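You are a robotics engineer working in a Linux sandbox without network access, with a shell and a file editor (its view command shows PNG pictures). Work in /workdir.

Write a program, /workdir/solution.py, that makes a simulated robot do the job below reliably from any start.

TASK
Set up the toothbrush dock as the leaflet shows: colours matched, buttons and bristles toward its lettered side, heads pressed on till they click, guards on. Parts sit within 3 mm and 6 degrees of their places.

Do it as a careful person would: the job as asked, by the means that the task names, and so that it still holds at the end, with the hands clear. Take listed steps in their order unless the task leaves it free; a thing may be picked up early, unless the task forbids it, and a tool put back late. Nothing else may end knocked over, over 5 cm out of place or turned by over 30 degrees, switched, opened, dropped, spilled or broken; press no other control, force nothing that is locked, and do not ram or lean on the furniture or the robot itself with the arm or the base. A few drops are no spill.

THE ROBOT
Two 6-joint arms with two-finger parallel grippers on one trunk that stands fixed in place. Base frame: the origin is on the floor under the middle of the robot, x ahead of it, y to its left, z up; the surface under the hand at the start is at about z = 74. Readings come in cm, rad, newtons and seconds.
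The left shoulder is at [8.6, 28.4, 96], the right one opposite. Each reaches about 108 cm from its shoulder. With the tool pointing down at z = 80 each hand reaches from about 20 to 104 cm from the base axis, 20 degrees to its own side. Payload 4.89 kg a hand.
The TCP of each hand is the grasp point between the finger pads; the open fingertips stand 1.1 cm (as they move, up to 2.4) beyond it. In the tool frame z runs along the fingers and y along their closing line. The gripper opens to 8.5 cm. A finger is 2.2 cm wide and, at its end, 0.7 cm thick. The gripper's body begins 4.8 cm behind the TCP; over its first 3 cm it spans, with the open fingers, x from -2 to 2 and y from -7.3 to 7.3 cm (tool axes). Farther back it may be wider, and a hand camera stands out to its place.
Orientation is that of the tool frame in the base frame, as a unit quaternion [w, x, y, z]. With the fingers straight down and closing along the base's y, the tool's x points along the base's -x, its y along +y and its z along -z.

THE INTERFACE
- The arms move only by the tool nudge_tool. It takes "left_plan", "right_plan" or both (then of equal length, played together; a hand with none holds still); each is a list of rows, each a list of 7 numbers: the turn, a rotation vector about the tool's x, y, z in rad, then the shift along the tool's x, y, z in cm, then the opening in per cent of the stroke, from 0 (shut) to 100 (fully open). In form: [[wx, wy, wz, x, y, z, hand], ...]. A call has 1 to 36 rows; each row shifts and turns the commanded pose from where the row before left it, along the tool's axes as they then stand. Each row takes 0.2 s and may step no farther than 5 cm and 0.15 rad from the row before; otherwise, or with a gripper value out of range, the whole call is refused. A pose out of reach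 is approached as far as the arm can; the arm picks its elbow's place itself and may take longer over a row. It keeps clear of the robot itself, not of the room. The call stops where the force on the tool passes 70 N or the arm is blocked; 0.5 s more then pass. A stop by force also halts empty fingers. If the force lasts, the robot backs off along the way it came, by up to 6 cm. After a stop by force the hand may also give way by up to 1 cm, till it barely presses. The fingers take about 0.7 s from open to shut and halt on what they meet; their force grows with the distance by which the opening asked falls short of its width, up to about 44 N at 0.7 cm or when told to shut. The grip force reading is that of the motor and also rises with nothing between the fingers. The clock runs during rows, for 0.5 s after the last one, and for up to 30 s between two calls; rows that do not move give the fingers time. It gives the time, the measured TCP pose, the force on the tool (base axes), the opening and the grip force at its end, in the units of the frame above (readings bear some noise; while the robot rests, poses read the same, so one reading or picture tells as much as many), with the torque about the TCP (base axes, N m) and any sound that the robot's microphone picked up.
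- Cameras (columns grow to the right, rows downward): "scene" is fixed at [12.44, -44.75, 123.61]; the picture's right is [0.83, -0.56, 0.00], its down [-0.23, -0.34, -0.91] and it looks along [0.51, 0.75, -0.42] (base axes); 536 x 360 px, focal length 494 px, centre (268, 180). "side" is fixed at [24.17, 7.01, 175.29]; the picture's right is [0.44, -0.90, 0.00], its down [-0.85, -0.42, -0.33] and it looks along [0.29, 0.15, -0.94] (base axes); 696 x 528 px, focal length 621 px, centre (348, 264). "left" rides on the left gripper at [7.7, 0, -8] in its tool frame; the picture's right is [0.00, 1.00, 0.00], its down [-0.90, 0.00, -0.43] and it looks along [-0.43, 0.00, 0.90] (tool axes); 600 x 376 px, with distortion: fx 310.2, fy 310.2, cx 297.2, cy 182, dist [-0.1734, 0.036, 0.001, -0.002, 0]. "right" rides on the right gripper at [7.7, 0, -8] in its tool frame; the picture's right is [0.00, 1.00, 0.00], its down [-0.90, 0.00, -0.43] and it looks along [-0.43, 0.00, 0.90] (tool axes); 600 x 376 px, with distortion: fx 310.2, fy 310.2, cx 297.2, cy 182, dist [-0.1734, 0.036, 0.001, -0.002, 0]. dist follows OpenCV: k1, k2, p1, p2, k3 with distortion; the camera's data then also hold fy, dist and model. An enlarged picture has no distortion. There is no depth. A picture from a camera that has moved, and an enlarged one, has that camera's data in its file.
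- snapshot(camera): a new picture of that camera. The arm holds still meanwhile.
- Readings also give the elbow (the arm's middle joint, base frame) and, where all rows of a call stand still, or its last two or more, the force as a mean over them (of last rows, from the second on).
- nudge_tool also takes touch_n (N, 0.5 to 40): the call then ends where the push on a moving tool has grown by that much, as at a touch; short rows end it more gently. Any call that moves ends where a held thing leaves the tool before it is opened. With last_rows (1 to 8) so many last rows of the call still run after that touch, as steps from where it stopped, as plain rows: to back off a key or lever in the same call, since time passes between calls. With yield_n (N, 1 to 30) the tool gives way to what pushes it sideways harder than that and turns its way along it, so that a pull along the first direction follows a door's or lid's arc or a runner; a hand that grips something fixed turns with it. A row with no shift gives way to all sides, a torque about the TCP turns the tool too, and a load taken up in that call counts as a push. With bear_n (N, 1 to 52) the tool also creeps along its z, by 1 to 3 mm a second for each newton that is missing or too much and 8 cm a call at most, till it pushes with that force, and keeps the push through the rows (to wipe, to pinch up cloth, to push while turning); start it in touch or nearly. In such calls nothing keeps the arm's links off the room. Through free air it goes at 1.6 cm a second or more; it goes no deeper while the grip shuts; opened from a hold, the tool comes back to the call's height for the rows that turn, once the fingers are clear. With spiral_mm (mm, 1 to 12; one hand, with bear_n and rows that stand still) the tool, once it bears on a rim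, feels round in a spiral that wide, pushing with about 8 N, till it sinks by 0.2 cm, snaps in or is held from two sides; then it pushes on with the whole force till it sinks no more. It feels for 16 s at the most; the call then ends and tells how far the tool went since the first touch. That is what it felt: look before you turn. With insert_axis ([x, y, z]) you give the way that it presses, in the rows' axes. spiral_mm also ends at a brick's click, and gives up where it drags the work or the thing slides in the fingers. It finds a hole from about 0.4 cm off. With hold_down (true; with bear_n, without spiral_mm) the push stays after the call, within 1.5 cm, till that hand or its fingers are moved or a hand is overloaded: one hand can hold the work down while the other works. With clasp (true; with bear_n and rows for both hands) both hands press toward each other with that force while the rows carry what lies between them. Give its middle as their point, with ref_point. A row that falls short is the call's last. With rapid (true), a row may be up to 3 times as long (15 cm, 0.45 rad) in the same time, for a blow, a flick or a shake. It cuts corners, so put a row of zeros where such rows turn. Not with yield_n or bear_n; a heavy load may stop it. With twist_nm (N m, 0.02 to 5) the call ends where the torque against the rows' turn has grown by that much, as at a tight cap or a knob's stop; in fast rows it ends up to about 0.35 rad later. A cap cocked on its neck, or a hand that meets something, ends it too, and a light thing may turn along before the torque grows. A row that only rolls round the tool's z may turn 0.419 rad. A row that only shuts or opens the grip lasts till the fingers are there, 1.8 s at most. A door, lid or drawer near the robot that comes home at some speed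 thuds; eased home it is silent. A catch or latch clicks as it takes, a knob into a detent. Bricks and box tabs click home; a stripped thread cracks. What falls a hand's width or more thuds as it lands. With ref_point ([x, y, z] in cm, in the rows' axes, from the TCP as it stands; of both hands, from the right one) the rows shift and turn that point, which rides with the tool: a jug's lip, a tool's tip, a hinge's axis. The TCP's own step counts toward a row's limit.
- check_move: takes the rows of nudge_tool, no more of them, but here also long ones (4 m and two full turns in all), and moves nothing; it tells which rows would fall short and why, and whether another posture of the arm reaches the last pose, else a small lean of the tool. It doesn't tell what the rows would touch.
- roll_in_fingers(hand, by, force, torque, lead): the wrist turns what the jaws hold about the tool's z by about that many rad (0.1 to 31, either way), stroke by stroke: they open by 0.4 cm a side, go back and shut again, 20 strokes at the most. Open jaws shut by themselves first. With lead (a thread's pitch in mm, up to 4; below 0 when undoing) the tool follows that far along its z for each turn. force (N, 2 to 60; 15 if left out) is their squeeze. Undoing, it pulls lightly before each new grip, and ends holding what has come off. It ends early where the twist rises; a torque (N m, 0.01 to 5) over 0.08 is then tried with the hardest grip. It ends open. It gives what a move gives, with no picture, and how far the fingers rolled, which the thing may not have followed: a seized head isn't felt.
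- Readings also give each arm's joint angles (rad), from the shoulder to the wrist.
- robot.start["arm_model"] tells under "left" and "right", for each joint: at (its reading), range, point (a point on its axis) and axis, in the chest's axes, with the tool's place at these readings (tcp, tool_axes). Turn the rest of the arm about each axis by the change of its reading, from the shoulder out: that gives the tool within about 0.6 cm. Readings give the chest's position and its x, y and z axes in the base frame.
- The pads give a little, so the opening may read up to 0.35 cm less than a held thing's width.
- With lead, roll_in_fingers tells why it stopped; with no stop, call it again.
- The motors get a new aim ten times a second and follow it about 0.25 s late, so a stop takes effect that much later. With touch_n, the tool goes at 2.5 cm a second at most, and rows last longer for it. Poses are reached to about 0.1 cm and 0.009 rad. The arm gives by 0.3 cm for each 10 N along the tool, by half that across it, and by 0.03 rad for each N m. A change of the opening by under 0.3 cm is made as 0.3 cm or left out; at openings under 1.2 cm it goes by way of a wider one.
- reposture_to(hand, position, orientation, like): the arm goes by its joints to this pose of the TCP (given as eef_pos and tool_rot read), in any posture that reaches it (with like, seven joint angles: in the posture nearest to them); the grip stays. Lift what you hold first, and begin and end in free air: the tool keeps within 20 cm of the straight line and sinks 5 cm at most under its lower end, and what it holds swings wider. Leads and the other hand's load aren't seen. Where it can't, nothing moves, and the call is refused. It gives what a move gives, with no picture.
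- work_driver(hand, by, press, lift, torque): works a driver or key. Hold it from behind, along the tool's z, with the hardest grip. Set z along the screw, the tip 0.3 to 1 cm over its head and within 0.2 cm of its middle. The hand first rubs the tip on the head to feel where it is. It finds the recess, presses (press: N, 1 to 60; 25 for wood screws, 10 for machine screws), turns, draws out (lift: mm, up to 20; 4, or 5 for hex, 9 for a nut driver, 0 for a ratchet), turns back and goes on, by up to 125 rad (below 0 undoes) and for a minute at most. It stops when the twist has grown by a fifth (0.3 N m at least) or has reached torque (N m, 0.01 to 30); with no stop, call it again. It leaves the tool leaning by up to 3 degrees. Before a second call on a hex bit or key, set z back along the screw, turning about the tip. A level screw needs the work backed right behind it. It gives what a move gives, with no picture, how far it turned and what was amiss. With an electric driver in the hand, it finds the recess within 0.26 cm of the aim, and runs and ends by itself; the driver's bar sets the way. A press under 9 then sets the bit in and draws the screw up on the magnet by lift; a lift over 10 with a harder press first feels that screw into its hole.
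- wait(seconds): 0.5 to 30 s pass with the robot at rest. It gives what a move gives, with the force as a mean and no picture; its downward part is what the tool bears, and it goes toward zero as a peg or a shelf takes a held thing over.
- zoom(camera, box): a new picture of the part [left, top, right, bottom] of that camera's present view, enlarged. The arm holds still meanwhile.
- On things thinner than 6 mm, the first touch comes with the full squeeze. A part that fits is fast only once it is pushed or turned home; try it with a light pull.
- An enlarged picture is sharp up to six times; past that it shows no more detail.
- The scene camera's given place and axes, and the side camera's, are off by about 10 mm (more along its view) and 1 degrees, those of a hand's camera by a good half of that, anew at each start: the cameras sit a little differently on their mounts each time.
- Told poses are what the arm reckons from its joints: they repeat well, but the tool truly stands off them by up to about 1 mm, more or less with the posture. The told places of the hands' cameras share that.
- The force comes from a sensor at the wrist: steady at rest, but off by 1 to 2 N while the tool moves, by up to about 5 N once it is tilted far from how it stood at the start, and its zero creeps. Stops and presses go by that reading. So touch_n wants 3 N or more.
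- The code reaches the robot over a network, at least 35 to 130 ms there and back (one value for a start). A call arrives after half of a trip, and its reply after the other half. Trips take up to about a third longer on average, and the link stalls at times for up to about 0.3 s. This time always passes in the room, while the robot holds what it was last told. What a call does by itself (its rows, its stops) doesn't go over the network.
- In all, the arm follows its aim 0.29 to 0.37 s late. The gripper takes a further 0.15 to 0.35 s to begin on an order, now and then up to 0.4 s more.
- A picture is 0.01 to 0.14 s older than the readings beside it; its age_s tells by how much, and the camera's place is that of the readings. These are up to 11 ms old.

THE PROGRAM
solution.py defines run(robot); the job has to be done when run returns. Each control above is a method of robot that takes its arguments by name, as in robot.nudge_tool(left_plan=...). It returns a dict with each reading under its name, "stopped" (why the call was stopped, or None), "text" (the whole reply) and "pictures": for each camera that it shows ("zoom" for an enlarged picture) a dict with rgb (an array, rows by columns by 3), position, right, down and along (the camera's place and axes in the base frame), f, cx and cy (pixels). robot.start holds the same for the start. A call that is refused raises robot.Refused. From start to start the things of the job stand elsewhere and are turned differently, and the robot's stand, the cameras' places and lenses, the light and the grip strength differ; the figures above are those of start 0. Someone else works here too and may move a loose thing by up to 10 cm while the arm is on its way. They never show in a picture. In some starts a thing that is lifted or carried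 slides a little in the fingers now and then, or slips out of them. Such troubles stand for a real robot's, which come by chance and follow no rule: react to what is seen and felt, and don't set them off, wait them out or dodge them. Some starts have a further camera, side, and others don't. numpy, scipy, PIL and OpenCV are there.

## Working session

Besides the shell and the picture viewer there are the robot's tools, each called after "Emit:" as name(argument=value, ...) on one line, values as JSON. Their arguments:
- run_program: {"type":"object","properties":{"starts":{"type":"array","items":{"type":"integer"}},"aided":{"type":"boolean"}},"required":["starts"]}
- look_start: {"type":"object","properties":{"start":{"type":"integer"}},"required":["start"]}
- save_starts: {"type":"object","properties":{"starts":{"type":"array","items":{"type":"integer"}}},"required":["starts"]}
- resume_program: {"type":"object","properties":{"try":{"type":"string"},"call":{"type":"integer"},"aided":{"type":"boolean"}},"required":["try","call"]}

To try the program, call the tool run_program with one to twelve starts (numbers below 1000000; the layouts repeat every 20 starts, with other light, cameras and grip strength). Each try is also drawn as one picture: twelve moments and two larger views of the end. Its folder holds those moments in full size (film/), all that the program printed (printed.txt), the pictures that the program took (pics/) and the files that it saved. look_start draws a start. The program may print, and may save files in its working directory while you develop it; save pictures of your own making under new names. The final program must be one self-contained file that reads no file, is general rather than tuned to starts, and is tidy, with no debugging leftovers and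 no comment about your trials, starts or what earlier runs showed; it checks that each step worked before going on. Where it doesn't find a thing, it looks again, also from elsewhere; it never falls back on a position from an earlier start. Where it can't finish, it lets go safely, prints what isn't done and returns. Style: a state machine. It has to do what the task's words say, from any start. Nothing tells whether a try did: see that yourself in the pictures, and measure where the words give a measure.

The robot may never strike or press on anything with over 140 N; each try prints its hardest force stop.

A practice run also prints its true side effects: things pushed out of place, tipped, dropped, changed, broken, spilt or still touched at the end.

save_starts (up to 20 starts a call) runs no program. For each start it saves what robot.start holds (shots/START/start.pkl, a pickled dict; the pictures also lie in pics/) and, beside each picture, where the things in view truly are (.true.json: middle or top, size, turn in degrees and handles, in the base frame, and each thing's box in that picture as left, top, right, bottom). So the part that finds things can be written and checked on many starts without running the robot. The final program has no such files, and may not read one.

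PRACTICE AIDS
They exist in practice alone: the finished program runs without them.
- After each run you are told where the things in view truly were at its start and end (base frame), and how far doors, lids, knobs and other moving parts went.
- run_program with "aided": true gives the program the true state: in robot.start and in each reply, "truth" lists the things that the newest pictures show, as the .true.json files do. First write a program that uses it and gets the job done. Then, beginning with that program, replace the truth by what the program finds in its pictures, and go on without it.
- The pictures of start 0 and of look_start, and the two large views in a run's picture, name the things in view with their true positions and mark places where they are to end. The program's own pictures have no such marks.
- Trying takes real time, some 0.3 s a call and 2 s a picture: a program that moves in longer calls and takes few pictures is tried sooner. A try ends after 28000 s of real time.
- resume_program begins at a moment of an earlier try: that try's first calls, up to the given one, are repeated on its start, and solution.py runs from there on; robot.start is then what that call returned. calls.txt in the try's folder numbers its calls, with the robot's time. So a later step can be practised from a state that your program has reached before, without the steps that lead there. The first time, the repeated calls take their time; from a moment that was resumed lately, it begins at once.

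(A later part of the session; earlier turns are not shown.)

```bash
cd /workdir && cat src/h_bench.py src/g_plan.py
```

```text
# --------------------------------------------------------------------------------------- bench

# The turns about its own axis that leave a part the same.
SYMMETRY = {"handle": 360, "ring": 15, "head": 360, "guard": 180}


def sort_of(kind, socket):
    """The kind and colour of the part that belongs at a socket."""
    return kind, socket if kind in COLOURED else None


def apart(one, other):
    """The level distance between two parts."""
    return norm((one.middle - other.middle)[:2])


def sits(part, seat, shifted, angle):
    """Whether a part lies within this distance and angle of its seat."""
    error = inv(seat.pose) @ part.pose
    turned = 0 if part.kind == "ring" else heading(error)
    if part.kind == "guard":
        turned = wrapped(2 * turned) / 2
    return norm(part.middle - seat.middle) < shifted and abs(turned) < angle and error[2, 2] > np.cos(np.radians(angle))


class Bench:
    """What is known of the table and of the things on it."""

    def __init__(self):
        self.dock, self.table, self.wall, self.cabinet = None, TABLE, None, 74.0
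        self.done, self.tried = set(), set()  # places (kind, socket) that are filled, or perhaps filled
        self.loose = {}  # the parts that are found, with the views of them
        self.held = None  # the part in the fingers, with its pose in the tool frame
        self.guesses = defaultdict(list)  # for each kind and colour, (score, part) where it is yet to be looked for
        self.stands, self.failed = [], []  # holders and pegs; tool poses at which a grasp went wrong
        self.bare, self.leaflet = None, None

    @property
    def floor(self):
        return self.table + TRAY

    @property
    def missing(self):
        return [place for place in product(STEPS, COLOURS) if place not in self.done]

    @property
    def step(self):
        return self.missing[0][0] if self.missing else None

    @property
    def wanted(self):
        """How many parts of each kind and colour have yet to be found."""
        needed = Counter(sort_of(*place) for place in self.missing)
        return needed - Counter((part.kind, part.colour) for part in [*self.loose, self.held] if part)

    @property
    def fitted(self):
        return [self.seat(*place) for place in sorted(self.done)]

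    @property
    def dock_body(self):
        return Part("dock body", None, self.dock.pose)

    def seat(self, kind, socket):
        pose = self.dock.pose @ frame(SOCKETS[socket] - SOCKET_DEPTH * UP) @ SEATS[kind]
        return Part(*sort_of(kind, socket), pose)

    def settle(self, place):
        self.tried.discard(place)
        self.done.add(place)

    def doubt(self, places):
        self.tried |= places
        self.done -= places

    def chart(self, survey):
        """Takes from a survey where the parts may be and where the table is bare."""
        top, self.leaflet = survey.ground(self.dock_body)
        self.wall = GRID[top > 0, 1].min()
        for part in self.loose:
            self.guess(part)
        self.loose, known = {}, [self.dock_body, *self.fitted]
        deck = (abs((GRID - self.dock.pose[:2, 3]) @ self.dock.pose[:2, :2]) < np.max(DOCK_SIZE, 1)[:2]).all(2)
        deck &= away_from(placed(self.dock.pose, list(SOCKETS.values())), SOCKET_MARK + 0.5)
        for (kind, colour), count in self.wanted.items():
            free = cv2.erode(top, disc(2 / CELL))
            if kind not in COLOURED:
                free *= away_from([part.pose[:3, 3] for part in known + self.stands
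                                   if part.kind in ("handle", "holder")], 4)
            found = survey.parts(kind, colour, known, self.table, free)
            if kind not in STANDS:
                found += survey.parts(kind, colour, self.fitted, self.table + DOCK_HEIGHT, deck)
            for score, part in found:
                self.guess(part, score)
            known += [part for _, part in self.guesses[kind, colour][:count]]
        self.bare = survey.bare(top, self.table, known)

    def perches(self, kind, colour):
        """Groups of guesses for a part on or right by the dock: standing, lying, and leaning on its edge."""
        part, radius = Part(kind, colour, np.eye(4)), BALLS[kind][0, 3]
        length, (_, half_width), (_, half_length) = part.points[:, 2].max(), *DOCK_SIZE[:2]
        edges = [turn("z", side) @ shift(half_width, y) for side in (0, 180) for y in range(-10, 11, 5)]
        edges += [turn("z", side) @ shift(half_length, y) for side in (90, 270) for y in (-2, 2)]
        spots = [edge @ spot for edge in edges for spot in (shift(-2), shift(2, 0, -DOCK_HEIGHT))]
        groups = [[spot @ shift(y=y) @ turn("z", angle) for spot in spots for y in (-1.2, 1.2) for angle in (0, 45)]]
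        if kind in STANDS:
            groups.append([spot @ shift(z=radius) @ turn("z", angle) @ turn("y", 90) @ shift(z=-length / 2)
                           for spot in spots for angle in range(0, 360, 10)])
            props = [shift(DOCK_HEIGHT / np.tan(slope) + radius * np.tan(slope / 2), 0,
                           radius * np.cos(slope) - DOCK_HEIGHT) @ turn("y", np.degrees(slope) - 90)
                     for slope in np.arcsin(DOCK_HEIGHT / length) + np.radians(range(-5, 46, 10))]
            groups.append([edge @ turn("z", swing) @ prop @ end for edge, swing, prop, end in
                           product(edges, range(-60, 61, 10), props, (np.eye(4), shift(z=length) @ turn("x", 180)))])
        return [[part.at(self.dock.pose @ pose) for pose in group] for group in groups]

    def open_side(self, part):
        """The bearing from which the dock hides nothing of a part that is close to it; else None."""
        x, y, _ = placed(inv(self.dock.pose), part.middle)
        return heading(self.dock.pose) + 180 * (x < 0) if abs(x) < 8 and abs(y) < 13 else None

    def guess(self, part, score=1.0):
        """Notes a place to look for a part at, unless a better guess lies there."""
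        guesses = self.guesses[part.kind, part.colour]
        near = [entry for entry in guesses if apart(part, entry[1]) < 2 and part.lying == entry[1].lying]
        if all(score >= other for other, _ in near):
            guesses[:] = sorted([entry for entry in guesses if entry not in near] + [(score, part)],
                                key=lambda entry: -entry[0])[:16]

    def add(self, part, views):
        """Takes note of a loose part, unless it is known already."""
        if all(norm(part.middle - other.middle) > 1.2 for other in self.loose):
            self.loose[part] = views
            if part.kind in STANDS and part.upright and abs(part.floor - self.floor) < 0.3:
                stand = Part(STANDS[part.kind], None, frame(part.pose[:3, 3]))
                self.stands = [other for other in self.stands if apart(stand, other) > 2] + [stand]
        if not self.wanted[part.kind, part.colour]:
            self.guesses[part.kind, part.colour].clear()
            self.tried = {place for place in self.tried if sort_of(*place) != (part.kind, part.colour)}

    def neighbours(self, part):
        """The known things that may hide a part."""
        things = [*self.fitted, *self.loose]
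        return [self.dock_body] + [other for other in things + self.stands if apart(part, other) < 20
                                   and (other.kind != part.kind or apart(part, other) > 1.2)]

    def space(self, *spared):
        """All that is in the hand's way, but for what stands at the places of the spared parts."""
        guessed = [part for key, count in self.wanted.items() for _, part in self.guesses[key][:count]]
        unchecked = [self.seat(*place) for place in self.tried]
        balls = [PARKED_BALLS, self.leaflet, *[balls_of(thing.kind, thing.pose) for thing in [self.dock, *self.stands]]]
        for parts, doubt in (([*self.fitted, *unchecked, *self.loose], 0), (guessed, 1)):
            balls += [balls_of(part.kind, part.pose) + (0, 0, 0, doubt) for part in parts
                      if all(apart(part, other) > 1.2 for other in spared)]
        return Space(np.vstack(balls), self.table, self.wall, self.cabinet)

    def roughness(self, part):
        """A function that tells how likely a rim or the like is at places round a loose part."""
        views = self.loose[part]
        layers = [np.where(free_pixels(view, [part]), view.clutter(part.middle), 0.1).astype(np.float32)
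                  for view in views]

        def rough(places):
            points = places * (1, 1, 0) + (part.floor + 0.6) * UP
            return np.min([sample(layer, view.project(points)) for view, layer in zip(views, layers)], 0)

        return rough

    def socket_goals(self, part):
        """The places in the dock that a part may take. It has to stand upright before it goes there."""
        sockets = [socket for kind, socket in self.missing if part.pose[2, 2] > 0.9
                   and sort_of(kind, socket) == (part.kind, part.colour) and (kind, socket) not in self.tried]
        return [Goal(0, part.at(self.seat(part.kind, socket).pose @ turn("z", angle)), socket)
                for socket in sockets for angle in range(0, 360, SYMMETRY[part.kind])]

    def rest_goals(self, part):
        """Places on the bare table to put a part down on, upright if it can be, for a better grasp."""
        places, bare = GRID[::12, ::12].reshape(-1, 2), self.bare[::12, ::12].ravel()
        space = self.space(part)
        room = (norm(places[:, None] - space.balls[:, :2], axis=2) - space.balls[:, 3]).min(1)
        costs = (3 * ramp(bare, 7, 2.5) + 4 * ramp(room, 14, 3) + abs(norm(places - SHOULDER[:2], axis=1) - 62) / 8
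                 + norm(places - part.middle[:2], axis=1) / 25)
        spots = [n for n in np.argsort(costs) if bare[n] > 2.5 and room[n] > 3][:16]
        attitudes = [(0, turn("z", heading(self.dock.pose)))]
        if part.pose[2, 2] < -0.7:
            attitudes += [(10, turn(axis, angle)) for axis in "xy" for angle in (90, -90)]
        levelled = turn("z", part.bearing) @ turn("y", (90 - part.tilt) * part.lying) @ turn("z", -part.bearing)
        attitudes.append((25 - 20 * part.pose[2, 2], levelled @ frame(rotation=part.pose[:3, :3])))
        goals = []
        for n, (cost, attitude), angle in product(spots, attitudes, range(-180, 180, 30)):
            rest = part.at(turn("z", angle) @ attitude)
            fall = 0.7 if part.kind == "ring" else 0.3 * rest.lying  # the fingertips may reach past it
            rest.pose = frame([*places[n] - rest.middle[:2], self.table + fall - rest.floor]) @ rest.pose
            ends = sample(self.bare, (balls_of(rest.kind, rest.pose)[None, :, 1::-1] - GRID[0, 0, ::-1]) / CELL)
            later = min(righting(rest, space), 30) + 10 * ramp(ends.min(), 2.5, 0) if rest.lying else 0
            goals.append(Goal(20 + cost + later + costs[n] + abs(angle) / 120, rest, None))
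        return goals

    def best_goal(self, goals, held, gap, taken=(), limit=np.inf):
        """The cheapest of the goals for a part that lies thus in the tool frame; None if all cost over the limit."""
        if not goals:
            return None
        tools = np.array([goal.part.pose for goal in goals]) @ inv(held.pose)
        least, best, spaces = strain(tools) + [goal.cost for goal in goals], None, {}
        for n in np.argsort(least):
            cost, part, socket = goals[n]
            if least[n] >= limit:
                break
            if socket and tools[n, 2, 0] > 0.25:
                continue  # the camera would not see past the held part
            if socket not in spaces:
                spaces[socket] = self.space(*taken, *([part] if socket else []))
            cost += awkwardness(tools[n:n + 1], gap, spaces[socket], HOVER + 1)[0]
            if cost < limit:
                best, limit = Goal(cost, part, socket), cost
        return best

    def best_grasp(self):
        """The cheapest way to bring a loose part nearer to its place, or None."""
        options = {part: grasps(part, self.space(part), self.roughness(part), self.failed) for part in self.loose}
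        for find_goals in (self.socket_goals, self.rest_goals):
            best, limit = None, np.inf
            for part, ways in options.items():
                goals = find_goals(part) if ways else []
                for grasp in ways:
                    held = part.at(inv(grasp.tool) @ part.pose)
                    goal = self.best_goal(goals, held, grasp.gap, [part], limit - grasp.cost)
                    if goal:
                        limit = grasp.cost + goal.cost
                        best = grasp._replace(cost=limit)
            if best:
                return best
        return None


# ------------------------------------------------------------------------------------ planning

HOVER = 4.2
# How each kind is held: the heights on its axis (the later ones only where it lies), how far the fingertips
# reach past, the angle between the ways to close on it, how far the hand may lean while it stands, and how
# far aside of the fingers' middle it may be.
Hold = namedtuple("Hold", "heights past spacing lean asides")
HOLDS = {"handle": Hold((10.3, 6.5, 3.0), 1.0, 15, 20, (0,)),
         "ring": Hold((0.4,), 0.25, 15, 20, (0, -0.45, 0.45, -0.8, 0.8)),
         "head": Hold((6.5, 1.3), 1.1, 180, 40, (0,)),
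         "guard": Hold((1.6,), 0.7, 90, 40, (0, -0.45, 0.45, -0.9, 0.9))}
MOST_LEAN = 60
Grasp = namedtuple("Grasp", "cost part tool gap rise height")
Goal = namedtuple("Goal", "cost part socket")
Drag = namedtuple("Drag", "cost part tool way")
# A way to look: from how far, at which angles from the vertical (best first), and how far off the fingers'
# line the target may lie in the picture; beyond 30 degrees it shows between the fingers.
Look = namedtuple("Look", "distance slants sight", defaults=(38,))


def route(start, goal, gap, space, safe, load):
    """Poses to go through from start to goal, or None: up to a clear height (the safe one at best), across and down."""
    ends = clearance([start, goal], gap, space, load)
    best, best_spare = None, -np.inf
    near = norm(start[:3, 3] - goal[:3, 3]) < 16
    for height in [0] * bool(near) + sorted(np.arange(96, 113, 2.0), key=lambda z: (z < safe, abs(z - safe))):
        stops = [start, *[raised(end, height, space.cabinet) for end in (start, goal) if height], goal]
        poses = np.vstack([between(a, b) for a, b in zip(stops, stops[1:])])
        away = norm(poses[:, None, :3, 3] - np.array([start[:3, 3], goal[:3, 3]]), axis=2)
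        wished = np.minimum((ends - 0.2 + 0.1 * away).min(1), 2.5)
        room = clearance(poses, gap, space, load)
        spare = (room - wished).min()
        if spare >= 0:
            return stops[1:]
        if spare > best_spare + 0.3 and (room > np.minimum(wished - 0.5, 0.4)).all():
            best, best_spare = stops[1:], spare
    return best


def viewpoints(target, look, bearings, mount, gap, space, load):
    """Tool poses that show the target clear of the balls, as (cost, bearing, pose), best first."""
    options, balls, (distance, slants, most) = [], space.balls, look
    for bearing, slant, farther in product(bearings, slants, (0, 4, 9)):
        lean = slant - np.clip(slant, 15, most)
        eye = placed(frame(target) @ turn("z", bearing) @ turn("y", slant), (0, 0, distance + farther))
        pose = turn("z", bearing) @ turn("y", lean) @ DOWN
        pose[:3, 3] = eye - placed(pose, mount[:3, 3])
        sight, offsets = unit(eye - target), balls[:, :3] - target
        along = offsets @ sight
        blocked = (along > 2) & (norm(offsets - along[:, None] * sight, axis=1) < balls[:, 3] + 1.2)
        options.append((farther / 6 + abs(slant - slants[0]) / 15 + 3 * blocked.any(), bearing, pose))
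    poses = np.array([pose for _, _, pose in options])
    room, roll = clearance(poses, gap, space, load), posture(poses)[1]
    return sorted(((cost + abs(r) / 3 + 2 * ramp(free, 3, 1), bearing, pose)
                   for (cost, bearing, pose), free, r in zip(options, room, roll) if free > 1),
                  key=lambda option: option[0])


def strain(tools):
    """The cost of the hand's lean and roll at each tool pose; infinite where it is out of reach."""
    reached, roll, _ = posture(tools)
    lean = np.degrees(np.arccos(np.clip(-tools[:, 2, 2], -1, 1)))
    return np.where(reached & (lean < MOST_LEAN + 4), lean / 12 + (lean / 25) ** 2 + abs(roll) / 4, np.inf)


def awkwardness(tools, gap, space, rise):
    """The cost of working at each tool pose, coming from above; infinite where it can't be done."""
    room = np.min([clearance(shift(z=height) @ tools, gap, space) for height in (0, rise / 2, rise)], 0)
    return np.where(room > 0.1, strain(tools) + 4 * ramp(room, 1.5, 0.1) ** 2, np.inf)


def righting(part, space):
    """The cost of leaning the hand over the top of a lying part, as is needed to stand it up."""
    place = frame(placed(part.pose, HOLDS[part.kind].heights[0] * UP) + 2.2 * UP)
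    tools = np.array([place @ turn("z", part.bearing + side) @ turn("y", lean) @ DOWN @ shift(z=-0.8)
                      for side, lean in ((0, 35), (180, -55))])
    return awkwardness(tools, 3.5, space, 5).min()


def above_floor(space, part):
    """The space without what a part rests on."""
    return space._replace(balls=space.balls[space.balls[:, 2:].sum(1) > part.floor + 0.7], floor=part.floor)


def footprint(tool, width, gap):
    """Rows of places that the two fingertips pass over while they close."""
    sides = np.linspace(width / 2 + 0.3, gap / 2 + 1.0, 6)
    return placed(tool, np.dstack(np.meshgrid(np.linspace(-1.2, 1.2, 9), np.r_[sides, -sides], fingertip(gap))))


def grasps(part, space, roughness, failed, tilts=(0,)):
    """The ways to take a part, cheapest first.

    Roughness tells how uneven the ground is at places; tool poses like the failed ones cost more. The
    hand leans about its closing line; only where it does not fit otherwise is that line tilted too.
    """
    hold, axis, floor, space = HOLDS[part.kind], part.pose[:3, 2], part.floor, above_floor(space, part)
    if part.lying:
        bearings = part.bearing + np.arange(0, 360, 180 if part.kind in STANDS else 90)
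    else:
        bearings = heading(part.pose) + np.arange(0, 360, hold.spacing)
    most = hold.lean if axis[2] > 0.7 else MOST_LEAN
    leans = [lean for lean in range(-most, most + 1, 5) if abs(lean) < 10 or lean % 10 == 0 or most == MOST_LEAN]
    ways = list(product(leans, hold.asides))
    holds = np.array([turn("y", lean) @ DOWN @ shift(aside, 0, hold.past - 2.4) for lean, aside in ways])
    options = []
    for height, bearing, tilt, margin in product(hold.heights[:None if part.lying else 1], bearings, tilts, (1.6, 0.9)):
        place = frame(placed(part.pose, height * UP)) @ turn("z", bearing) @ turn("x", tilt)
        sides = placed(inv(place), part.section(height))[:, 1]
        tools, width = place @ shift(y=(sides.min() + sides.max()) / 2) @ holds, np.ptp(sides)
        gap, rise = width + margin, max(part.points[:, 2].max() + 1.5 + hold.past - place[2, 3], 5)
        tips = block((-1.1, 1.1), (-gap / 2 - 0.75, gap / 2 + 0.75), (2.42,))
        lowest = (tools[:, 2, :3] @ tips.T).min(1) + tools[:, 2, 3]
        tools[:, 2, 3] += np.maximum(floor + 0.15 - lowest, 0)
        costs = awkwardness(tools, gap, space, rise) + 1.6 - margin + abs(tilt) / 2 + 3 * (height != hold.heights[0])
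        if not part.lying:
            costs += 40 * abs(axis @ place[:3, 1]) * (part.kind in STANDS)  # it would stay askew between the pads
        for n in np.flatnonzero(costs < np.inf):
            cost = costs[n] + 2.5 * ways[n][1] ** 2
            for tool in failed:
                change = inv(tool) @ tools[n]
                cost += 6 * ramp(abs(change[1, 1]), 0.7, 1) * ramp(norm(change[:3, 3]), 3, 0)
            if part.kind == "handle" and tools[n, :3, 0] @ part.pose[:3, 0] < 0.65:
                cost += 2  # the button would be out of sight
            if lowest[n] < floor + 1.6:
                rough = roughness(footprint(tools[n], width, gap))
                cost += 25 * rough.mean() + 8 * np.median(rough, 1).max()  # worst of all is a rim across the way
            options.append(Grasp(cost, part, tools[n], gap, rise, height))
    if not options and tilts == (0,) and part.kind != "ring":
        return grasps(part, space, roughness, failed, (-26, -13, 13, 26))
    return sorted(options, key=lambda grasp: grasp.cost)


def drags(part, space):
    """The ways to set the shut fingertips on top of a part and draw it toward free space."""
    space, options = above_floor(space, part), []
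    ways = list(product((0, 15, 30), (0, 180), (0, 0.4, 0.8)))
    holds = np.array([shift(aside) @ turn("y", lean) @ turn("z", roll) @ DOWN @ shift(z=-fingertip(0))
                      for lean, roll, aside in ways])
    for height, bearing in product(HOLDS[part.kind].heights[:None if part.lying else 1], range(0, 360, 15)):
        top, way = placed(part.pose, height * UP), placed(turn("z", bearing), (3.0, 0, 0))
        top[2] = top[2] + BALLS[part.kind][0, 3] if part.lying else part.points[:, 2].max()
        tools = frame(top) @ turn("z", bearing) @ holds
        room = (norm(space.balls[:, :3] - top - way, axis=1) - space.balls[:, 3]).min()
        costs = awkwardness(tools, 0, space, HOVER) + awkwardness(frame(way) @ tools, 0, space, HOVER)
        options += [Drag(cost + 6 * aside - 8 * min(room, 4), part, tool, way)
                    for cost, tool, (_, _, aside) in zip(costs, tools, ways) if cost < np.inf]
    return options
```

```bash
cd /workdir && sed -n 1,270p src/i_job.py
```

```text
# ----------------------------------------------------------------------------------------- job

SURVEY_HEIGHT = 108
SURVEY_PLACES = ((47, -5), (47, 15), (47, 35), (47, 55), (63, 55), (63, 35), (63, 15), (63, -5))
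SURVEY_CHANGES = ((0, 0, 180), (-3, 10, 140), (-3, -8, 220))  # shift and bearing, from survey to survey
CALIBRATION_VIEWS = ((180, 30), (90, 55), (90, 5), (-90, 5), (-90, 55), (180, 55), (30, 30))
DOCK_TOP = block((-5, 5), (-14, 14), (0, 0))
# A part that touches no higher than this above its seat has found its way on.
ENTERED = {"handle": 1.2, "ring": 0.45, "head": 1.65, "guard": 0.7}
MOST_TROUBLES, MOST_PICKS = 18, 44


def around(points, margin):
    return block(*np.c_[points.min(0) - margin, points.max(0) + margin])


def unseen_side(part, views):
    """Bearings from which a part has yet to be seen to know which way it faces; or None."""
    if part.lying:
        sides, within = [part.pose[:3, 2], -part.pose[:3, 2]], 40
    else:
        sides, within = [part.pose[:3, 0]] if part.kind == "handle" else [], 45
    seen = np.array([unit((view.camera[:3, 3] - part.middle)[:2]) for view in views])
    for side in sides:
        if (seen @ unit(side[:2])).max() < np.cos(np.radians(within)):
            return bearing_of(side) + np.r_[-30:31:15]
    return None


class Job:
    """The state machine. Each state does one thing, checks it and gives the next state."""

    def __init__(self, robot):
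        self.robot, self.arm, self.bench = robot, Arm(robot), Bench()
        self.eye = Eye(robot, self.arm)
        self.calibrated, self.dock_searched, self.overview, self.counts = False, False, None, Counter()
        self.grasp, self.goal, self.faults = None, None, []

    def run(self):
        """A state that fails leads to the recovery; from there on, each failure leads nearer to the end."""
        state = self.start
        endings = {self.recover: self.give_up, self.give_up: self.let_down, self.let_down: self.finish,
                   self.finish: None}
        while state:
            try:
                state = state()
            except (Trouble, self.robot.Refused, ValueError, cv2.error) as trouble:
                print(f"{state.__name__}: {trouble}")
                self.counts["troubles"] += 1
                state = endings.get(state, self.recover)

    # Moving and looking

    @property
    def held(self):
        return self.bench.held

    @property
    def load(self):
        return balls_of(self.held.kind, self.held.pose) if self.held else None

    def go(self, goal, *spared, **caution):
        """Goes to a pose over the top of things; the caution applies to the last stretch."""
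        tool, bench = self.arm.aim, self.bench
        below = tool[2, 3] - self.held.at(tool @ self.held.pose).floor if self.held else 0
        safe = bench.table + (25 if bench.step in ("head", "guard") else 21) + max(below, 2.4)
        stops = route(tool, goal, self.arm.gap, bench.space(*spared), safe, self.load)
        if not stops:
            raise OutOfReach("there is no clear way")
        for goals, options in ((stops[:-1], {}), (stops[-1:], caution)) if caution else ((stops, {}),):
            self.arm.move(*goals, step=3 if self.held else 4, **options)

    def look_from(self, points, look, bearings):
        """The view of some points from the best of the bearings, with its bearing; or None."""
        options = viewpoints((points.min(0) + points.max(0)) / 2, look, bearings, self.eye.mount, self.arm.gap,
                             self.bench.space(), self.load)
        for _, bearing, pose in options[:3]:
            try:
                self.go(pose)
                return self.eye.picture(points, self.held), bearing
            except OutOfReach:
                self.arm.withdraw(SURVEY_HEIGHT, self.bench.cabinet)
        return None

    def look_twice(self, points, look, bearing=None):
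        """Two views of some points from different sides; the first from about the bearing, if it can be."""
        first = bearing is not None and self.look_from(points, look, bearing + np.r_[0, -15, 15])
        if bearing is None:
            bearing = SURVEY_CHANGES[(self.counts["surveys"] - 1) % len(SURVEY_CHANGES)][2]
        first = (first or self.look_from(points, look, bearing + np.r_[-40:41:20])
                 or self.look_from(points, look, bearing + np.r_[60:301:20]))
        if not first:
            return []
        view, bearing = first
        second = (self.look_from(points, look, bearing + np.r_[60:121:20, -120:-59:20])
                  or self.look_from(points, look, bearing + np.r_[30, -30, 150, -150]))
        return [view, second[0]] if second else [view]

    def inspect(self, guess, reach, heights, bearing=None):
        """Looks closely for a part about the guess. Gives the part and the views of it, or None."""
        look, margin = Look(21, (35, 25, 45, 55)), 2.3
        if guess.kind in STANDS and guess.lying:
            look, margin = Look(28, (30, 20, 40), 17), 3.0
        elif guess.kind == "handle":
            look, margin = Look(27, (45, 38, 55)), 1.2
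        points = around(guess.points, margin)
        views, others = self.look_twice(points, look, bearing), self.bench.neighbours(guess)
        for _ in range(4):
            match = views and recognise(guess, views, reach, heights, others)
            if not match or not match.sure:
                return None
            part = match.part
            if part.colour and colour_seen(part, views, others) != part.colour:
                return None
            bearings = unseen_side(part, views)
            seen = bearings is not None and self.look_from(points, look._replace(slants=(50, 40)), bearings)
            if not seen:
                break
            views.append(seen[0])
        return part, views

    def verify(self, guess):
        """Inspects a guess for a loose part."""
        return self.inspect(guess, 1.3, (-0.3, 0, 0.3), self.bench.open_side(guess))

    def measure_held(self, view, points, trusted):
        """Finds how the part lies in the fingers. Gives whether it does, and whether it seemed to have moved.

        What lies behind the part can pass for its edge, so a change has to show against a second background.
        """
        view.held = None
        match, moved = in_fingers(self.held, self.grasp.height, [view], trusted)
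        doubted = not trusted and (moved or match.edges < 0.5)
        if doubted:
            start = self.arm.aim
            self.arm.move(shift(z=5) @ start, step=1.5)
            second = self.eye.picture(points + 5 * UP)
            second.told = view.told
            self.arm.move(start, step=1.5, touch_n=8)
            match, moved = in_fingers(self.held, self.grasp.height, [view, second])
        view.held = self.held.at(inv(view.tool) @ match.part.pose)
        if moved and match.good:
            self.bench.held = view.held
        return match.good, doubted

    def measure_seat(self, view):
        """Finds the seat for the held part from what it is to go on."""
        kind, socket = self.held.kind, self.goal.socket
        base = self.bench.dock if kind == "handle" else self.bench.seat("head" if kind == "guard" else "handle", socket)
        others = [part for part in self.bench.fitted if apart(part, self.goal.part) > 1]
        if kind == "head":
            base.kind = "ringed handle"
        play = SLIDING * (1, 1, 1, 1, 1, 1e-3 if kind in ("ring", "head") else 0.02)
        above = self.goal.part.floor - (3 if kind in ("ring", "head") else 5.3)
        match = locate([base], [view], 0.7, (0,), play, others=others, above=above)
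        if not match.good:
            raise Trouble(f"the {base} is not where it was")
        return match.part.pose @ inv(base.pose) @ self.goal.part.pose

    def line_up(self, aside):
        """Brings the held part right over its seat. Gives the tool's height once it is seated, or None."""
        trusted = False
        for _ in range(4):
            base = self.goal.part.pose[:3, 3] + [(0, 0, -1.5), (0, 0, 2.4)]
            points = np.vstack([around(placed(self.arm.pose, self.held.points), 0.8), around(base, 1.8)])
            view = self.eye.picture(points, self.held)
            found, doubted = self.measure_held(view, points, trusted)
            if not found:
                return None
            trusted, pose = trusted or doubted, view.tool @ view.held.pose
            seat = self.measure_seat(view)
            wanted = frame(HOVER * UP + aside * unit(view.tool[:3, 0] * (1, 1, 0))) @ seat
            error = untwist(inv(wanted) @ pose)
            if norm(error[:2]) < 0.07 and norm(error[3:]) < 0.025:
                break
            self.arm.move(wanted @ inv(pose) @ self.arm.aim, step=1, touch_n=8)
        return (seat @ inv(view.held.pose))[2, 3]

    def examine(self, place):
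        """Looks at a place in the dock and notes it as done if its part sits there. Gives what was found."""
        seat = self.bench.seat(*place)
        tall = seat.kind == "handle"
        found = self.inspect(seat, 0.6, (0, 0.7, 1.4, 2.1), heading(seat.pose) if tall else None)
        if found and sits(found[0], seat, 0.27, min((2 if tall else 3.5) + self.counts[place], 5.5)):
            self.bench.settle(place)
        return found

    def touch_down(self):
        """Lowers the held part till it touches. Gives how high above the table that seems to be."""
        def height():
            return self.held.at(self.arm.pose @ self.held.pose).floor - self.bench.table

        self.arm.lower(height() + 2.5)
        return height()

    def dock_at(self, guess):
        """The dock as two closer views show it about the guess, or None."""
        views = self.look_twice(placed(guess.pose, DOCK_TOP), Look(36, (25, 15, 35)))
        level = shift(z=self.bench.table + DOCK_HEIGHT - guess.pose[2, 3]) @ guess.pose
        guesses = [guess.at(level @ turn("z", angle)) for angle in range(-10, 11, 2)]
        fitted = [self.bench.seat(*place) for place in self.bench.done | self.bench.tried]
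        fitted = [part.at(level @ inv(self.bench.dock.pose) @ part.pose) for part in fitted]
        for reach in (1.2, 3.5) if views else ():
            match = locate(guesses, views, reach, (0,), SLIDING, others=fitted)
            if match.edges > 0.63:
                return match.part
        return None

    def let_go(self):
        """Opens the fingers and draws them up clear of the part."""
        part = self.held.at(self.arm.pose @ self.held.pose)
        self.arm.grip(self.grasp.gap)
        self.bench.held = None
        rise = max(part.points[:, 2].max() + 4 - self.arm.aim[2, 3], 4)
        self.arm.move(shift(z=rise) @ self.arm.aim, step=1.2)
        return part

    # States

    def start(self):
        self.arm.park_other()
        return self.survey

    def survey(self):
        """Looks over the whole table, each time from other places."""
        dx, dy, bearing = SURVEY_CHANGES[self.counts["surveys"] % len(SURVEY_CHANGES)]
        self.counts["surveys"] += 1
        self.arm.withdraw(SURVEY_HEIGHT, self.bench.cabinet)
        views = []
        for x, y in SURVEY_PLACES:
            self.arm.move(shift(x + dx, y + dy, SURVEY_HEIGHT) @ turn("z", bearing) @ DOWN, step=4)
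            views.append(self.eye.picture(held=self.held))
        self.overview, self.dock_searched = Survey(views), False
        return self.find_dock if self.calibrated else self.calibrate

    def calibrate(self):
        """Looks at the dock from all round, to learn its place and how the camera sits on the hand."""
        bench = self.bench
        self.eye.balance(self.overview.views)
        bench.dock = next(iter(self.overview.docks()), None)
        if not bench.dock:
            raise Trouble("the dock is not in sight")
        bench.chart(self.overview)
        looks = [self.look_from(placed(bench.dock.pose, DOCK_TOP), Look(27, (slant,)), bearing + np.r_[0, -20, 20])
                 for bearing, slant in CALIBRATION_VIEWS]
        views = [seen[0] for seen in looks if seen]
        bench.guesses.clear()
        if self.eye.calibrate(bench.dock, views) > 0.035:
            self.eye.error = np.eye(4)
            raise Trouble("the views of the dock do not agree")
        self.calibrated = True
        bench.table, bench.cabinet = bench.dock.pose[2, 3] - DOCK_HEIGHT, bench.dock.pose[0, 3] + 21
        bench.chart(self.overview)
        return self.take_stock

    def find_dock(self):
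        """Finds the dock where it was last seen, or else where the survey suggests."""
        dock = next(filter(None, map(self.dock_at, [self.bench.dock, *self.overview.docks()])), None)
        if not dock:
            raise Trouble("the dock is not found")
        self.bench.dock = dock
        self.bench.chart(self.overview)
        return self.carry if self.held else self.check

    def measure_dock(self):
        """Measures the dock anew, before a part on it is judged a second time."""
        dock = self.dock_at(self.bench.dock)
        if not dock:
            raise Trouble("the dock is not where it was")
        self.bench.dock = dock
```

```bash
cd /workdir && sed -n 270,500p src/i_job.py
```

```text
        self.bench.dock = dock
        return self.check

    def take_stock(self):
        """Looks closely at the places where the parts for the present step may be."""
        bench = self.bench
        if not bench.step:
            return self.review
        for key in [key for key in bench.wanted if key[0] == bench.step]:
            guesses = bench.guesses[key]
            while guesses and bench.wanted[key]:
                found = self.verify(guesses[0][1])
                del guesses[0]
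                if found:
                    bench.add(*found)
        if not bench.loose and self.dock_searched:
            raise Trouble(f"no {bench.step} is found")
        return self.choose if bench.loose else self.search_dock

    def search_dock(self):
        """Looks on and round the dock from both sides, since the survey shows little of what has fallen there."""
        bench, self.dock_searched = self.bench, True
        points = around(bench.dock_body.points, 4)
        looks = [self.look_from(points, Look(30, (45, 35, 55), 20), heading(bench.dock.pose) + side + np.r_[0, -20, 20])
                 for side in (-30, 30, 150, 210)]
        views = [seen[0] for seen in looks if seen]
        for key in [key for key in bench.wanted if key[0] == bench.step and views]:
            for guesses in bench.perches(*key):
                match = locate(guesses, views, 2.6, (0,), LOOSE, others=[bench.dock_body, *bench.fitted])
                if match.evidence > 0:
                    bench.guess(match.part, match.evidence / 300)
        return self.take_stock

    def choose(self):
        """Picks the next part and the way to grasp it."""
        self.counts["picks"] += 1
        if self.counts["picks"] > MOST_PICKS:
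            return self.give_up
        self.grasp = self.bench.best_grasp()
        return self.approach if self.grasp else self.reconsider

    def reconsider(self):
        """Looks at what is only guessed to be near the loose parts: it may be all that keeps the hand from them."""
        bench = self.bench
        for guesses in list(bench.guesses.values()):
            guesses[:] = [(score, guess) for score, guess in guesses
                          if all(apart(guess, part) > 10 for part in bench.loose) or self.verify(guess)]
        self.grasp = bench.best_grasp()
        return self.approach if self.grasp else self.dislodge

    def dislodge(self):
        """Draws a part that can't be grasped where it is toward free space, under the shut fingertips."""
        bench, arm = self.bench, self.arm
        options = [drag for part in bench.loose for drag in drags(part, bench.space(part))]
        if not options:
            raise Trouble(f"no {bench.step} can be reached")
        _, part, tool, way = min(options, key=lambda drag: drag.cost)
        arm.grip(0)
        self.go(shift(z=HOVER) @ tool, part, touch_n=8)
        touched = arm.lower(HOVER + 1.2) and arm.pose[2, 3] < tool[2, 3] + 0.8
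        if touched:
            arm.play([shift(z=-0.1) @ pose for pose in between(arm.aim, frame(way) @ arm.aim, 0.3)], touch_n=20)
        arm.move(shift(z=HOVER) @ arm.aim, step=1)
        if not touched:
            raise Trouble(f"the fingertips did not come down on the {part}")
        arm.grip(3)
        del bench.loose[part]
        bench.guess(part.at(frame(way / 2) @ part.pose))
        self.dock_searched = False
        return self.take_stock

    def approach(self):
        """Comes over the chosen part and makes sure that it is still there."""
        _, part, tool, gap, rise, _ = self.grasp
        self.bench.failed.append(tool)  # till the part is held
        self.arm.grip(gap)
        self.go(shift(z=rise) @ tool, part, touch_n=8)
        view = self.eye.picture(around(part.points, 1.5))
        above = part.floor + 2.5 if part.kind == "handle" and part.upright else -np.inf
        play = SLIDING * (1, 1, 1, 1, 1, 1e-3 if part.kind == "ring" else 0.05)
        match = locate([part], [view], 0.5, (0,), play, others=self.bench.neighbours(part), above=above)
        if not match.good:
            del self.bench.loose[part]
            raise Trouble(f"the {part} is not where it was")
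        tool = frame(match.part.middle - part.middle) @ tool
        part.pose = match.part.pose
        self.arm.move(shift(z=rise) @ tool @ inv(view.tool) @ self.arm.aim, step=1)
        return self.pick

    def pick(self):
        """Grasps and lifts the part, if the fingers get down to it and close to its width."""
        _, part, tool, gap, rise, height = self.grasp
        if self.arm.lower(rise, step=0.5) and self.arm.pose[2, 3] > tool[2, 3] + 0.3:
            self.arm.move(shift(z=rise) @ self.arm.aim, step=1)
            return self.choose
        self.arm.grip(0)
        held = squared(part.at(inv(self.eye.picture().tool) @ part.pose), height)
        if abs(self.arm.gap - np.ptp(held.section(height)[:, 1])) > 0.35:
            self.arm.grip(gap)
            raise Trouble(f"the fingers did not close on the {part}")
        self.bench.held, self.goal = held, None
        del self.bench.loose[part], self.bench.failed[-1]
        self.arm.move(shift(z=3) @ self.arm.aim, step=0.5)
        self.arm.move(shift(z=rise - 3) @ self.arm.aim, step=1.5)
        self.counts["misses"] = 0
        return self.carry

    def carry(self):
        """Takes the held part over its place, or else over a bare spot where it can be grasped anew."""
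        bench, held, (_, part, tool, gap, _, _) = self.bench, self.held, self.grasp
        self.goal = self.counts["misses"] < 2 and bench.best_goal(bench.socket_goals(part), held, gap)
        self.goal = self.goal or bench.best_goal(bench.rest_goals(held.at(tool @ held.pose)), held, gap)
        if not self.goal:
            raise Trouble(f"there is no place for the {held}")
        self.go(shift(z=HOVER) @ self.goal.part.pose @ inv(held.pose), touch_n=8)
        return self.insert if self.goal.socket else self.put_down

    def insert(self):
        """Lowers the part onto its seat, by sight and then by touch; tries a little aside if it does not enter."""
        kind = self.held.kind
        for aside in (0, 0, 0.15, -0.15, 0.3, -0.3):
            seated, start = self.line_up(aside), self.arm.aim
            if seated is None:
                break
            touched = self.arm.lower(self.arm.pose[2, 3] - seated + 1.5, touch=8 if kind == "head" else 4)
            if touched and self.arm.pose[2, 3] - seated < ENTERED[kind]:
                return self.press if kind == "head" else self.release
            self.arm.move(start, step=1)
        self.counts["misses"] += 2
        return self.carry

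    def press(self):
        """Presses a head on till it clicks."""
        if self.arm.press(55):
            self.bench.settle(("head", self.goal.socket))
            self.let_go()
            return self.take_stock
        self.counts["misses"] += 1
        self.arm.move(shift(z=HOVER) @ self.arm.aim, step=0.5)
        return self.carry

    def release(self):
        """Leaves the part on its seat and looks whether it sits right."""
        place = self.held.kind, self.goal.socket
        self.bench.tried.add(place)
        self.counts[place] += 1
        self.let_go()
        self.examine(place)
        return self.take_stock if place in self.bench.done else self.measure_dock

    def put_down(self):
        """Sets the part on the table, to be grasped anew; if something is in the way there, tries elsewhere."""
        start = self.arm.aim
        if self.touch_down() > 1.4 and self.counts["misses"] < 4:
            self.counts["misses"] = max(self.counts["misses"], 2) + 1
            self.bench.bare *= away_from([self.goal.part.middle], 6)
            self.arm.move(start, step=1)
            return self.carry
        part = self.let_go()
        self.bench.guess(part.at(shift(z=self.bench.table - part.floor) @ part.pose))
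        return self.take_stock

    def check(self):
        """Looks at the parts whose place in the dock is in doubt; those that sit badly count as loose again."""
        for place in sorted(self.bench.tried):
            found = self.examine(place)
            if found and place not in self.bench.done:
                self.bench.tried.discard(place)
                self.bench.add(*found)
        return self.take_stock

    def review(self):
        """Looks over the finished brushes, since work on one part may have moved another."""
        bench, self.faults = self.bench, []
        self.counts["reviews"] += 1
        for socket in COLOURS:
            seats = [bench.seat(kind, socket) for kind in STEPS]
            upper = placed(seats[0].pose, block((-1.5, 1.5), (-1.5, 1.5), (7.5, 22.7)))
            views = self.look_twice(upper, Look(26, (50, 42, 58)), heading(bench.dock.pose))
            for seat in seats if views else []:
                others = [part for part in bench.fitted if part.kind != seat.kind or apart(part, seat) > 1]
                play = LEVEL * (1, 1, 1, 1, 1, 1e-3 if seat.kind in ("ring", "head") else 1)
                match = locate([seat], views, 0.4, (0,), play, others=others, above=bench.dock.pose[2, 3])
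                if match.edges < 0.3 or not sits(match.part, seat, 0.3, 6):
                    self.faults.append((seat.kind, socket))
        if self.counts["reviews"] == 1 and any(kind == "guard" for kind, _ in self.faults):
            bench.doubt({place for place in self.faults if place[0] == "guard"})
            return self.check
        return self.finish

    def recover(self):
        """Takes note of what the hand still holds, and begins again with a look round."""
        bench, self.arm.aim = self.bench, self.arm.pose
        if self.held:
            self.arm.grip(0)
        if self.held and self.arm.gap < 0.3:
            doubtful = {place for place in bench.done if place[0] == self.held.kind != "head"}
            if self.goal and self.goal.socket:
                doubtful.add((self.held.kind, self.goal.socket))
            bench.doubt(doubtful)
            bench.held = None
        if not self.held and self.arm.opening == 0:
            self.arm.grip(3)
        return self.survey if self.counts["troubles"] < MOST_TROUBLES else self.give_up

    def give_up(self):
        """Takes whatever the hand holds over a bare spot."""
        if self.held:
            bench, part = self.bench, self.held.at(self.arm.pose @ self.held.pose)
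            self.arm.withdraw(SURVEY_HEIGHT, bench.cabinet)
            goal = bench.best_goal(bench.rest_goals(part), self.held, self.grasp.gap)
            if goal:
                self.go(shift(z=HOVER) @ goal.part.pose @ inv(self.held.pose), touch_n=8)
        return self.let_down

    def let_down(self):
        if self.held:
            self.touch_down()
            self.let_go()
        return self.finish

    def finish(self):
        """Tells what is not done and takes the hand clear."""
        for kind, socket in sorted({*self.bench.missing, *self.faults}):
            print(f"Not done: the {kind} at the {socket} socket is not in its place.")
        self.arm.withdraw(SURVEY_HEIGHT + 4, self.bench.cabinet)
        return None


def run(robot):
    Job(robot).run()
```

```bash
cd /workdir && cat src/a_geometry.py src/b_shapes.py
```

```text
"""Sets up the toothbrush dock as its leaflet shows.

The left arm does the work and finds everything with its own hand camera: handles first, then rings,
heads and guards. The states of the job run

    start > survey > calibrate > take_stock > ... > review > finish
    for each part:   take_stock > choose > approach > pick > carry > insert > release or press
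    to grasp anew:   carry > put_down > take_stock
    if none is seen: take_stock > search_dock > take_stock
    if none is free: choose > reconsider > approach, or dislodge > take_stock
    after a trouble: recover > survey > find_dock > check or carry
    after too many:  give_up > let_down > finish

Lengths are in cm and angles in degrees; a pose is a 4x4 matrix in the base frame. A part's own frame
has its origin in the middle of its underside, z up its axis and x toward its button or bristles.
"""
from collections import Counter, defaultdict, namedtuple
from dataclasses import dataclass
from functools import cached_property, lru_cache
from itertools import islice, product

import cv2
import numpy as np
from numpy.linalg import inv, norm
from scipy.optimize import least_squares
from scipy.spatial import ConvexHull
from scipy.spatial.transform import Rotation

# ------------------------------------------------------------------------------------ geometry

UP = np.array([0.0, 0.0, 1.0])


def frame(position=(0, 0, 0), rotation=np.eye(3)):
    pose = np.eye(4)
    pose[:3, :3], pose[:3, 3] = rotation, position
    return pose


def shift(x=0.0, y=0.0, z=0.0):
    return frame((x, y, z))


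def twist(step):
    """The pose for a shift (first three numbers) and a rotation vector in rad (last three)."""
    return frame(step[:3], cv2.Rodrigues(np.array(step[3:], float))[0])


def untwist(pose):
    return np.r_[pose[:3, 3], Rotation.from_matrix(pose[:3, :3]).as_rotvec()]


def turn(axis, degrees):
    step = np.zeros(6)
    step[3 + "xyz".index(axis)] = np.radians(degrees)
    return twist(step)


def placed(pose, points):
    return np.asarray(points, float) @ pose[:3, :3].T + pose[:3, 3]


def bearing_of(vector):
    return np.degrees(np.arctan2(vector[1], vector[0]))


def heading(pose):
    return bearing_of(pose[:3, 0])


def wrapped(degrees):
    return (degrees + 180) % 360 - 180


def unit(vectors):
    return vectors / np.maximum(norm(vectors, axis=-1, keepdims=True), 1e-9)


def ramp(value, zero, one):
    return np.clip((value - zero) / (one - zero), 0, 1)


# -------------------------------------------------------------------------------------- shapes

COLOURS = ("blue", "green", "orange", "purple")  # left to right, seen from the lettered side
STEPS = ("handle", "ring", "head", "guard")      # the leaflet's order
COLOURED = ("handle", "ring")
STANDS = {"handle": "holder", "head": "peg"}     # what these parts stand on in their trays
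TABLE, TRAY = 74.0, 0.6
DOCK_HEIGHT, SOCKET_DEPTH, SOCKET_MARK = 3.6, 2.4, 2.145
# The dock's frame lies in the middle of its top, with x toward the lettered side.
DOCK_SIZE = ((-4.5, 4.5), (-12.5, 12.5), (-DOCK_HEIGHT, 0))
SOCKETS = {colour: np.array([0.0, 6.0 * n - 9.0, 0.0]) for n, colour in enumerate(COLOURS)}
# Where each part belongs, from the floor of its socket.
SEATS = {"handle": shift(), "ring": shift(z=13.5), "head": shift(z=14.3),
         "guard": shift(x=0.38, z=19.8)}


class Piece:
    """A convex piece of a thing. A flat one is only a marking: it hides nothing."""

    def __init__(self, points, colour=None, flat=False):
        self.points, self.colour = np.asarray(points, float), colour
        self.planes = None if flat else np.unique(ConvexHull(points).equations.round(4), axis=0)


def lathe(*profile, count=32):
    """Points of a body of revolution from (radius, height) pairs."""
    angles = np.linspace(0, 2 * np.pi, count, endpoint=False)
    return np.array([(r * np.cos(a), r * np.sin(a), z) for r, z in profile for a in angles])


def block(x, y, z, rounding=0.0):
    """Points of a box from its extents along the three axes."""
    if not rounding:
        return np.array(list(product(x, y, z)), float)
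    core = block(*[(low + rounding, high - rounding) for low, high in (x, y, z)])
    ball = unit(np.array([d for d in product((-1.0, 0.0, 1.0), repeat=3) if any(d)]))
    points = (core[:, None] + rounding * ball).reshape(-1, 3)
    return points[ConvexHull(points).vertices]


def forward(points, y, z):
    """Lays a body of revolution along x, with its axis at y and z."""
    return placed(shift(0, y, z) @ turn("y", 90), points)


@lru_cache(None)
def shape(kind, colour=None):
    """The pieces of a thing, in its own frame."""
    if kind == "dock":
        mark = lathe((SOCKET_MARK, 0), count=48)
        return [Piece(mark + SOCKETS[c], "pale " + c, flat=True) for c in COLOURS]
    if kind == "dock body":
        return [Piece(block(*DOCK_SIZE))]
    if kind in STANDS.values():
        radius = 1.8 if kind == "holder" else 0.2
        return [Piece(lathe((radius, 0), (radius, 2.0), count=16))]
    if kind == "handle":
        button = forward(lathe((0.5, 1.39)), 0, 8.8)
        rim = np.c_[np.sqrt(1.31 ** 2 - button[:, 1] ** 2), button[:, 1:]]
        return [Piece(lathe((1.3, 0), (1.31, 10.5), (1.05, 13.48)), colour),
                Piece(lathe((0.5, 13.48), (0.5, 14.17), (0.42, 14.27)), "white"),
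                Piece(lathe((0.21, 14.22), (0.21, 16.11), (0.15, 16.26), count=16)),
                Piece(np.vstack([button, rim]), "white")]
    if kind == "ring":
        return [Piece(lathe((0.92, 0), (0.97, 0.05), (0.97, 0.74), (0.92, 0.79)), colour),
                Piece(lathe((0.63, 0.79)), flat=True), Piece(lathe((0.63, 0)), flat=True)]
    if kind == "ringed handle":
        return shape("handle", colour) + [Piece(placed(SEATS["ring"], piece.points), piece.colour, piece.planes is None)
                                          for piece in shape("ring", colour)]
    if kind == "head":
        tuft = lathe((0.12, 0.15), (0.12, 1.13), count=12)
        tufts = [Piece(np.vstack([forward(tuft, y, z) for z in (5.64, 7.34)]), c)
                 for y, c in ((-0.37, "white"), (0, "blue"), (0.37, "white"))]
        return [Piece(lathe((0.735, 0), (0.735, 2.33), (0.37, 3.55)), "white"),
                Piece(lathe((0.37, 3.0), (0.29, 5.8), count=16), "white"),
                Piece(block((-0.37, 0.24), (-0.62, 0.62), (5.44, 7.57), 0.25), "white")] + tufts
    shell = block((-1.03, 1.03), (-0.88, 0.88), (-0.26, 2.35), 0.26)
    return [Piece(np.maximum(shell, (-9, -9, 0)), "yellow"),
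            Piece(block((-0.83, 0.83), (-0.68, 0.68), (0, 0)), flat=True)]


def column(radius, low, high, x=0.0):
    """Balls (x, y, z, radius) that fill an upright cylinder."""
    heights = np.linspace(low, high, int((high - low) / max(radius, 0.5)) + 2)
    return [(x, 0, z, radius) for z in heights]


BALLS = {"handle": np.array(column(1.4, 1.0, 12.6) + column(0.55, 13.8, 15.9)),
         "ring": np.array([(0, 0, 0.4, 1.05)]),
         "head": np.array(column(0.8, 0.6, 5.0) + column(0.9, 6.0, 7.1, 0.4)),
         "guard": np.array([(0, 0, 1.15, 1.45)]),
         "holder": np.array([(0, 0, 0.4, 1.8)] + [(*point, 0.55) for point in lathe((1.3, 1.6), count=12)]),
         "peg": np.array(column(0.3, 0.3, 2.0)),
         "dock": np.array(list(product(np.linspace(-3.6, 3.6, 5), np.linspace(-11.6, 11.6, 16), (-0.8, -2.4), [1])))}


def balls_of(kind, pose):
    return np.c_[placed(pose, BALLS[kind][:, :3]), BALLS[kind][:, 3]]


@dataclass(eq=False)
class Part:
    kind: str
    colour: str
    pose: np.ndarray

    @property
    def shape(self):
        return shape(self.kind, self.colour)

    @property
    def points(self):
        return placed(self.pose, np.vstack([piece.points for piece in self.shape]))

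    @property
    def middle(self):
        return (self.points.min(0) + self.points.max(0)) / 2

    @property
    def floor(self):
        return self.points[:, 2].min()

    @property
    def upright(self):
        return self.pose[2, 2] > 0.97

    @property
    def lying(self):
        return abs(self.pose[2, 2]) < 0.9

    @property
    def bearing(self):
        """The level direction in which its axis points."""
        return bearing_of(self.pose[:3, 2])

    @property
    def tilt(self):
        return np.degrees(np.arccos(np.clip(self.pose[2, 2], -1, 1)))

    def round_at(self, height):
        return self.kind in COLOURED or self.kind == "head" and height < 5

    def section(self, height):
        """The points of the pieces that lie about a height on the part's axis."""
        return placed(self.pose, np.vstack([piece.points for piece in self.shape if
                                            piece.points[:, 2].min() - 0.3 < height < piece.points[:, 2].max() + 0.3]))

    def at(self, pose):
        return Part(self.kind, self.colour, pose)

    def __str__(self):
        return f"{self.colour} {self.kind}" if self.colour else self.kind
```

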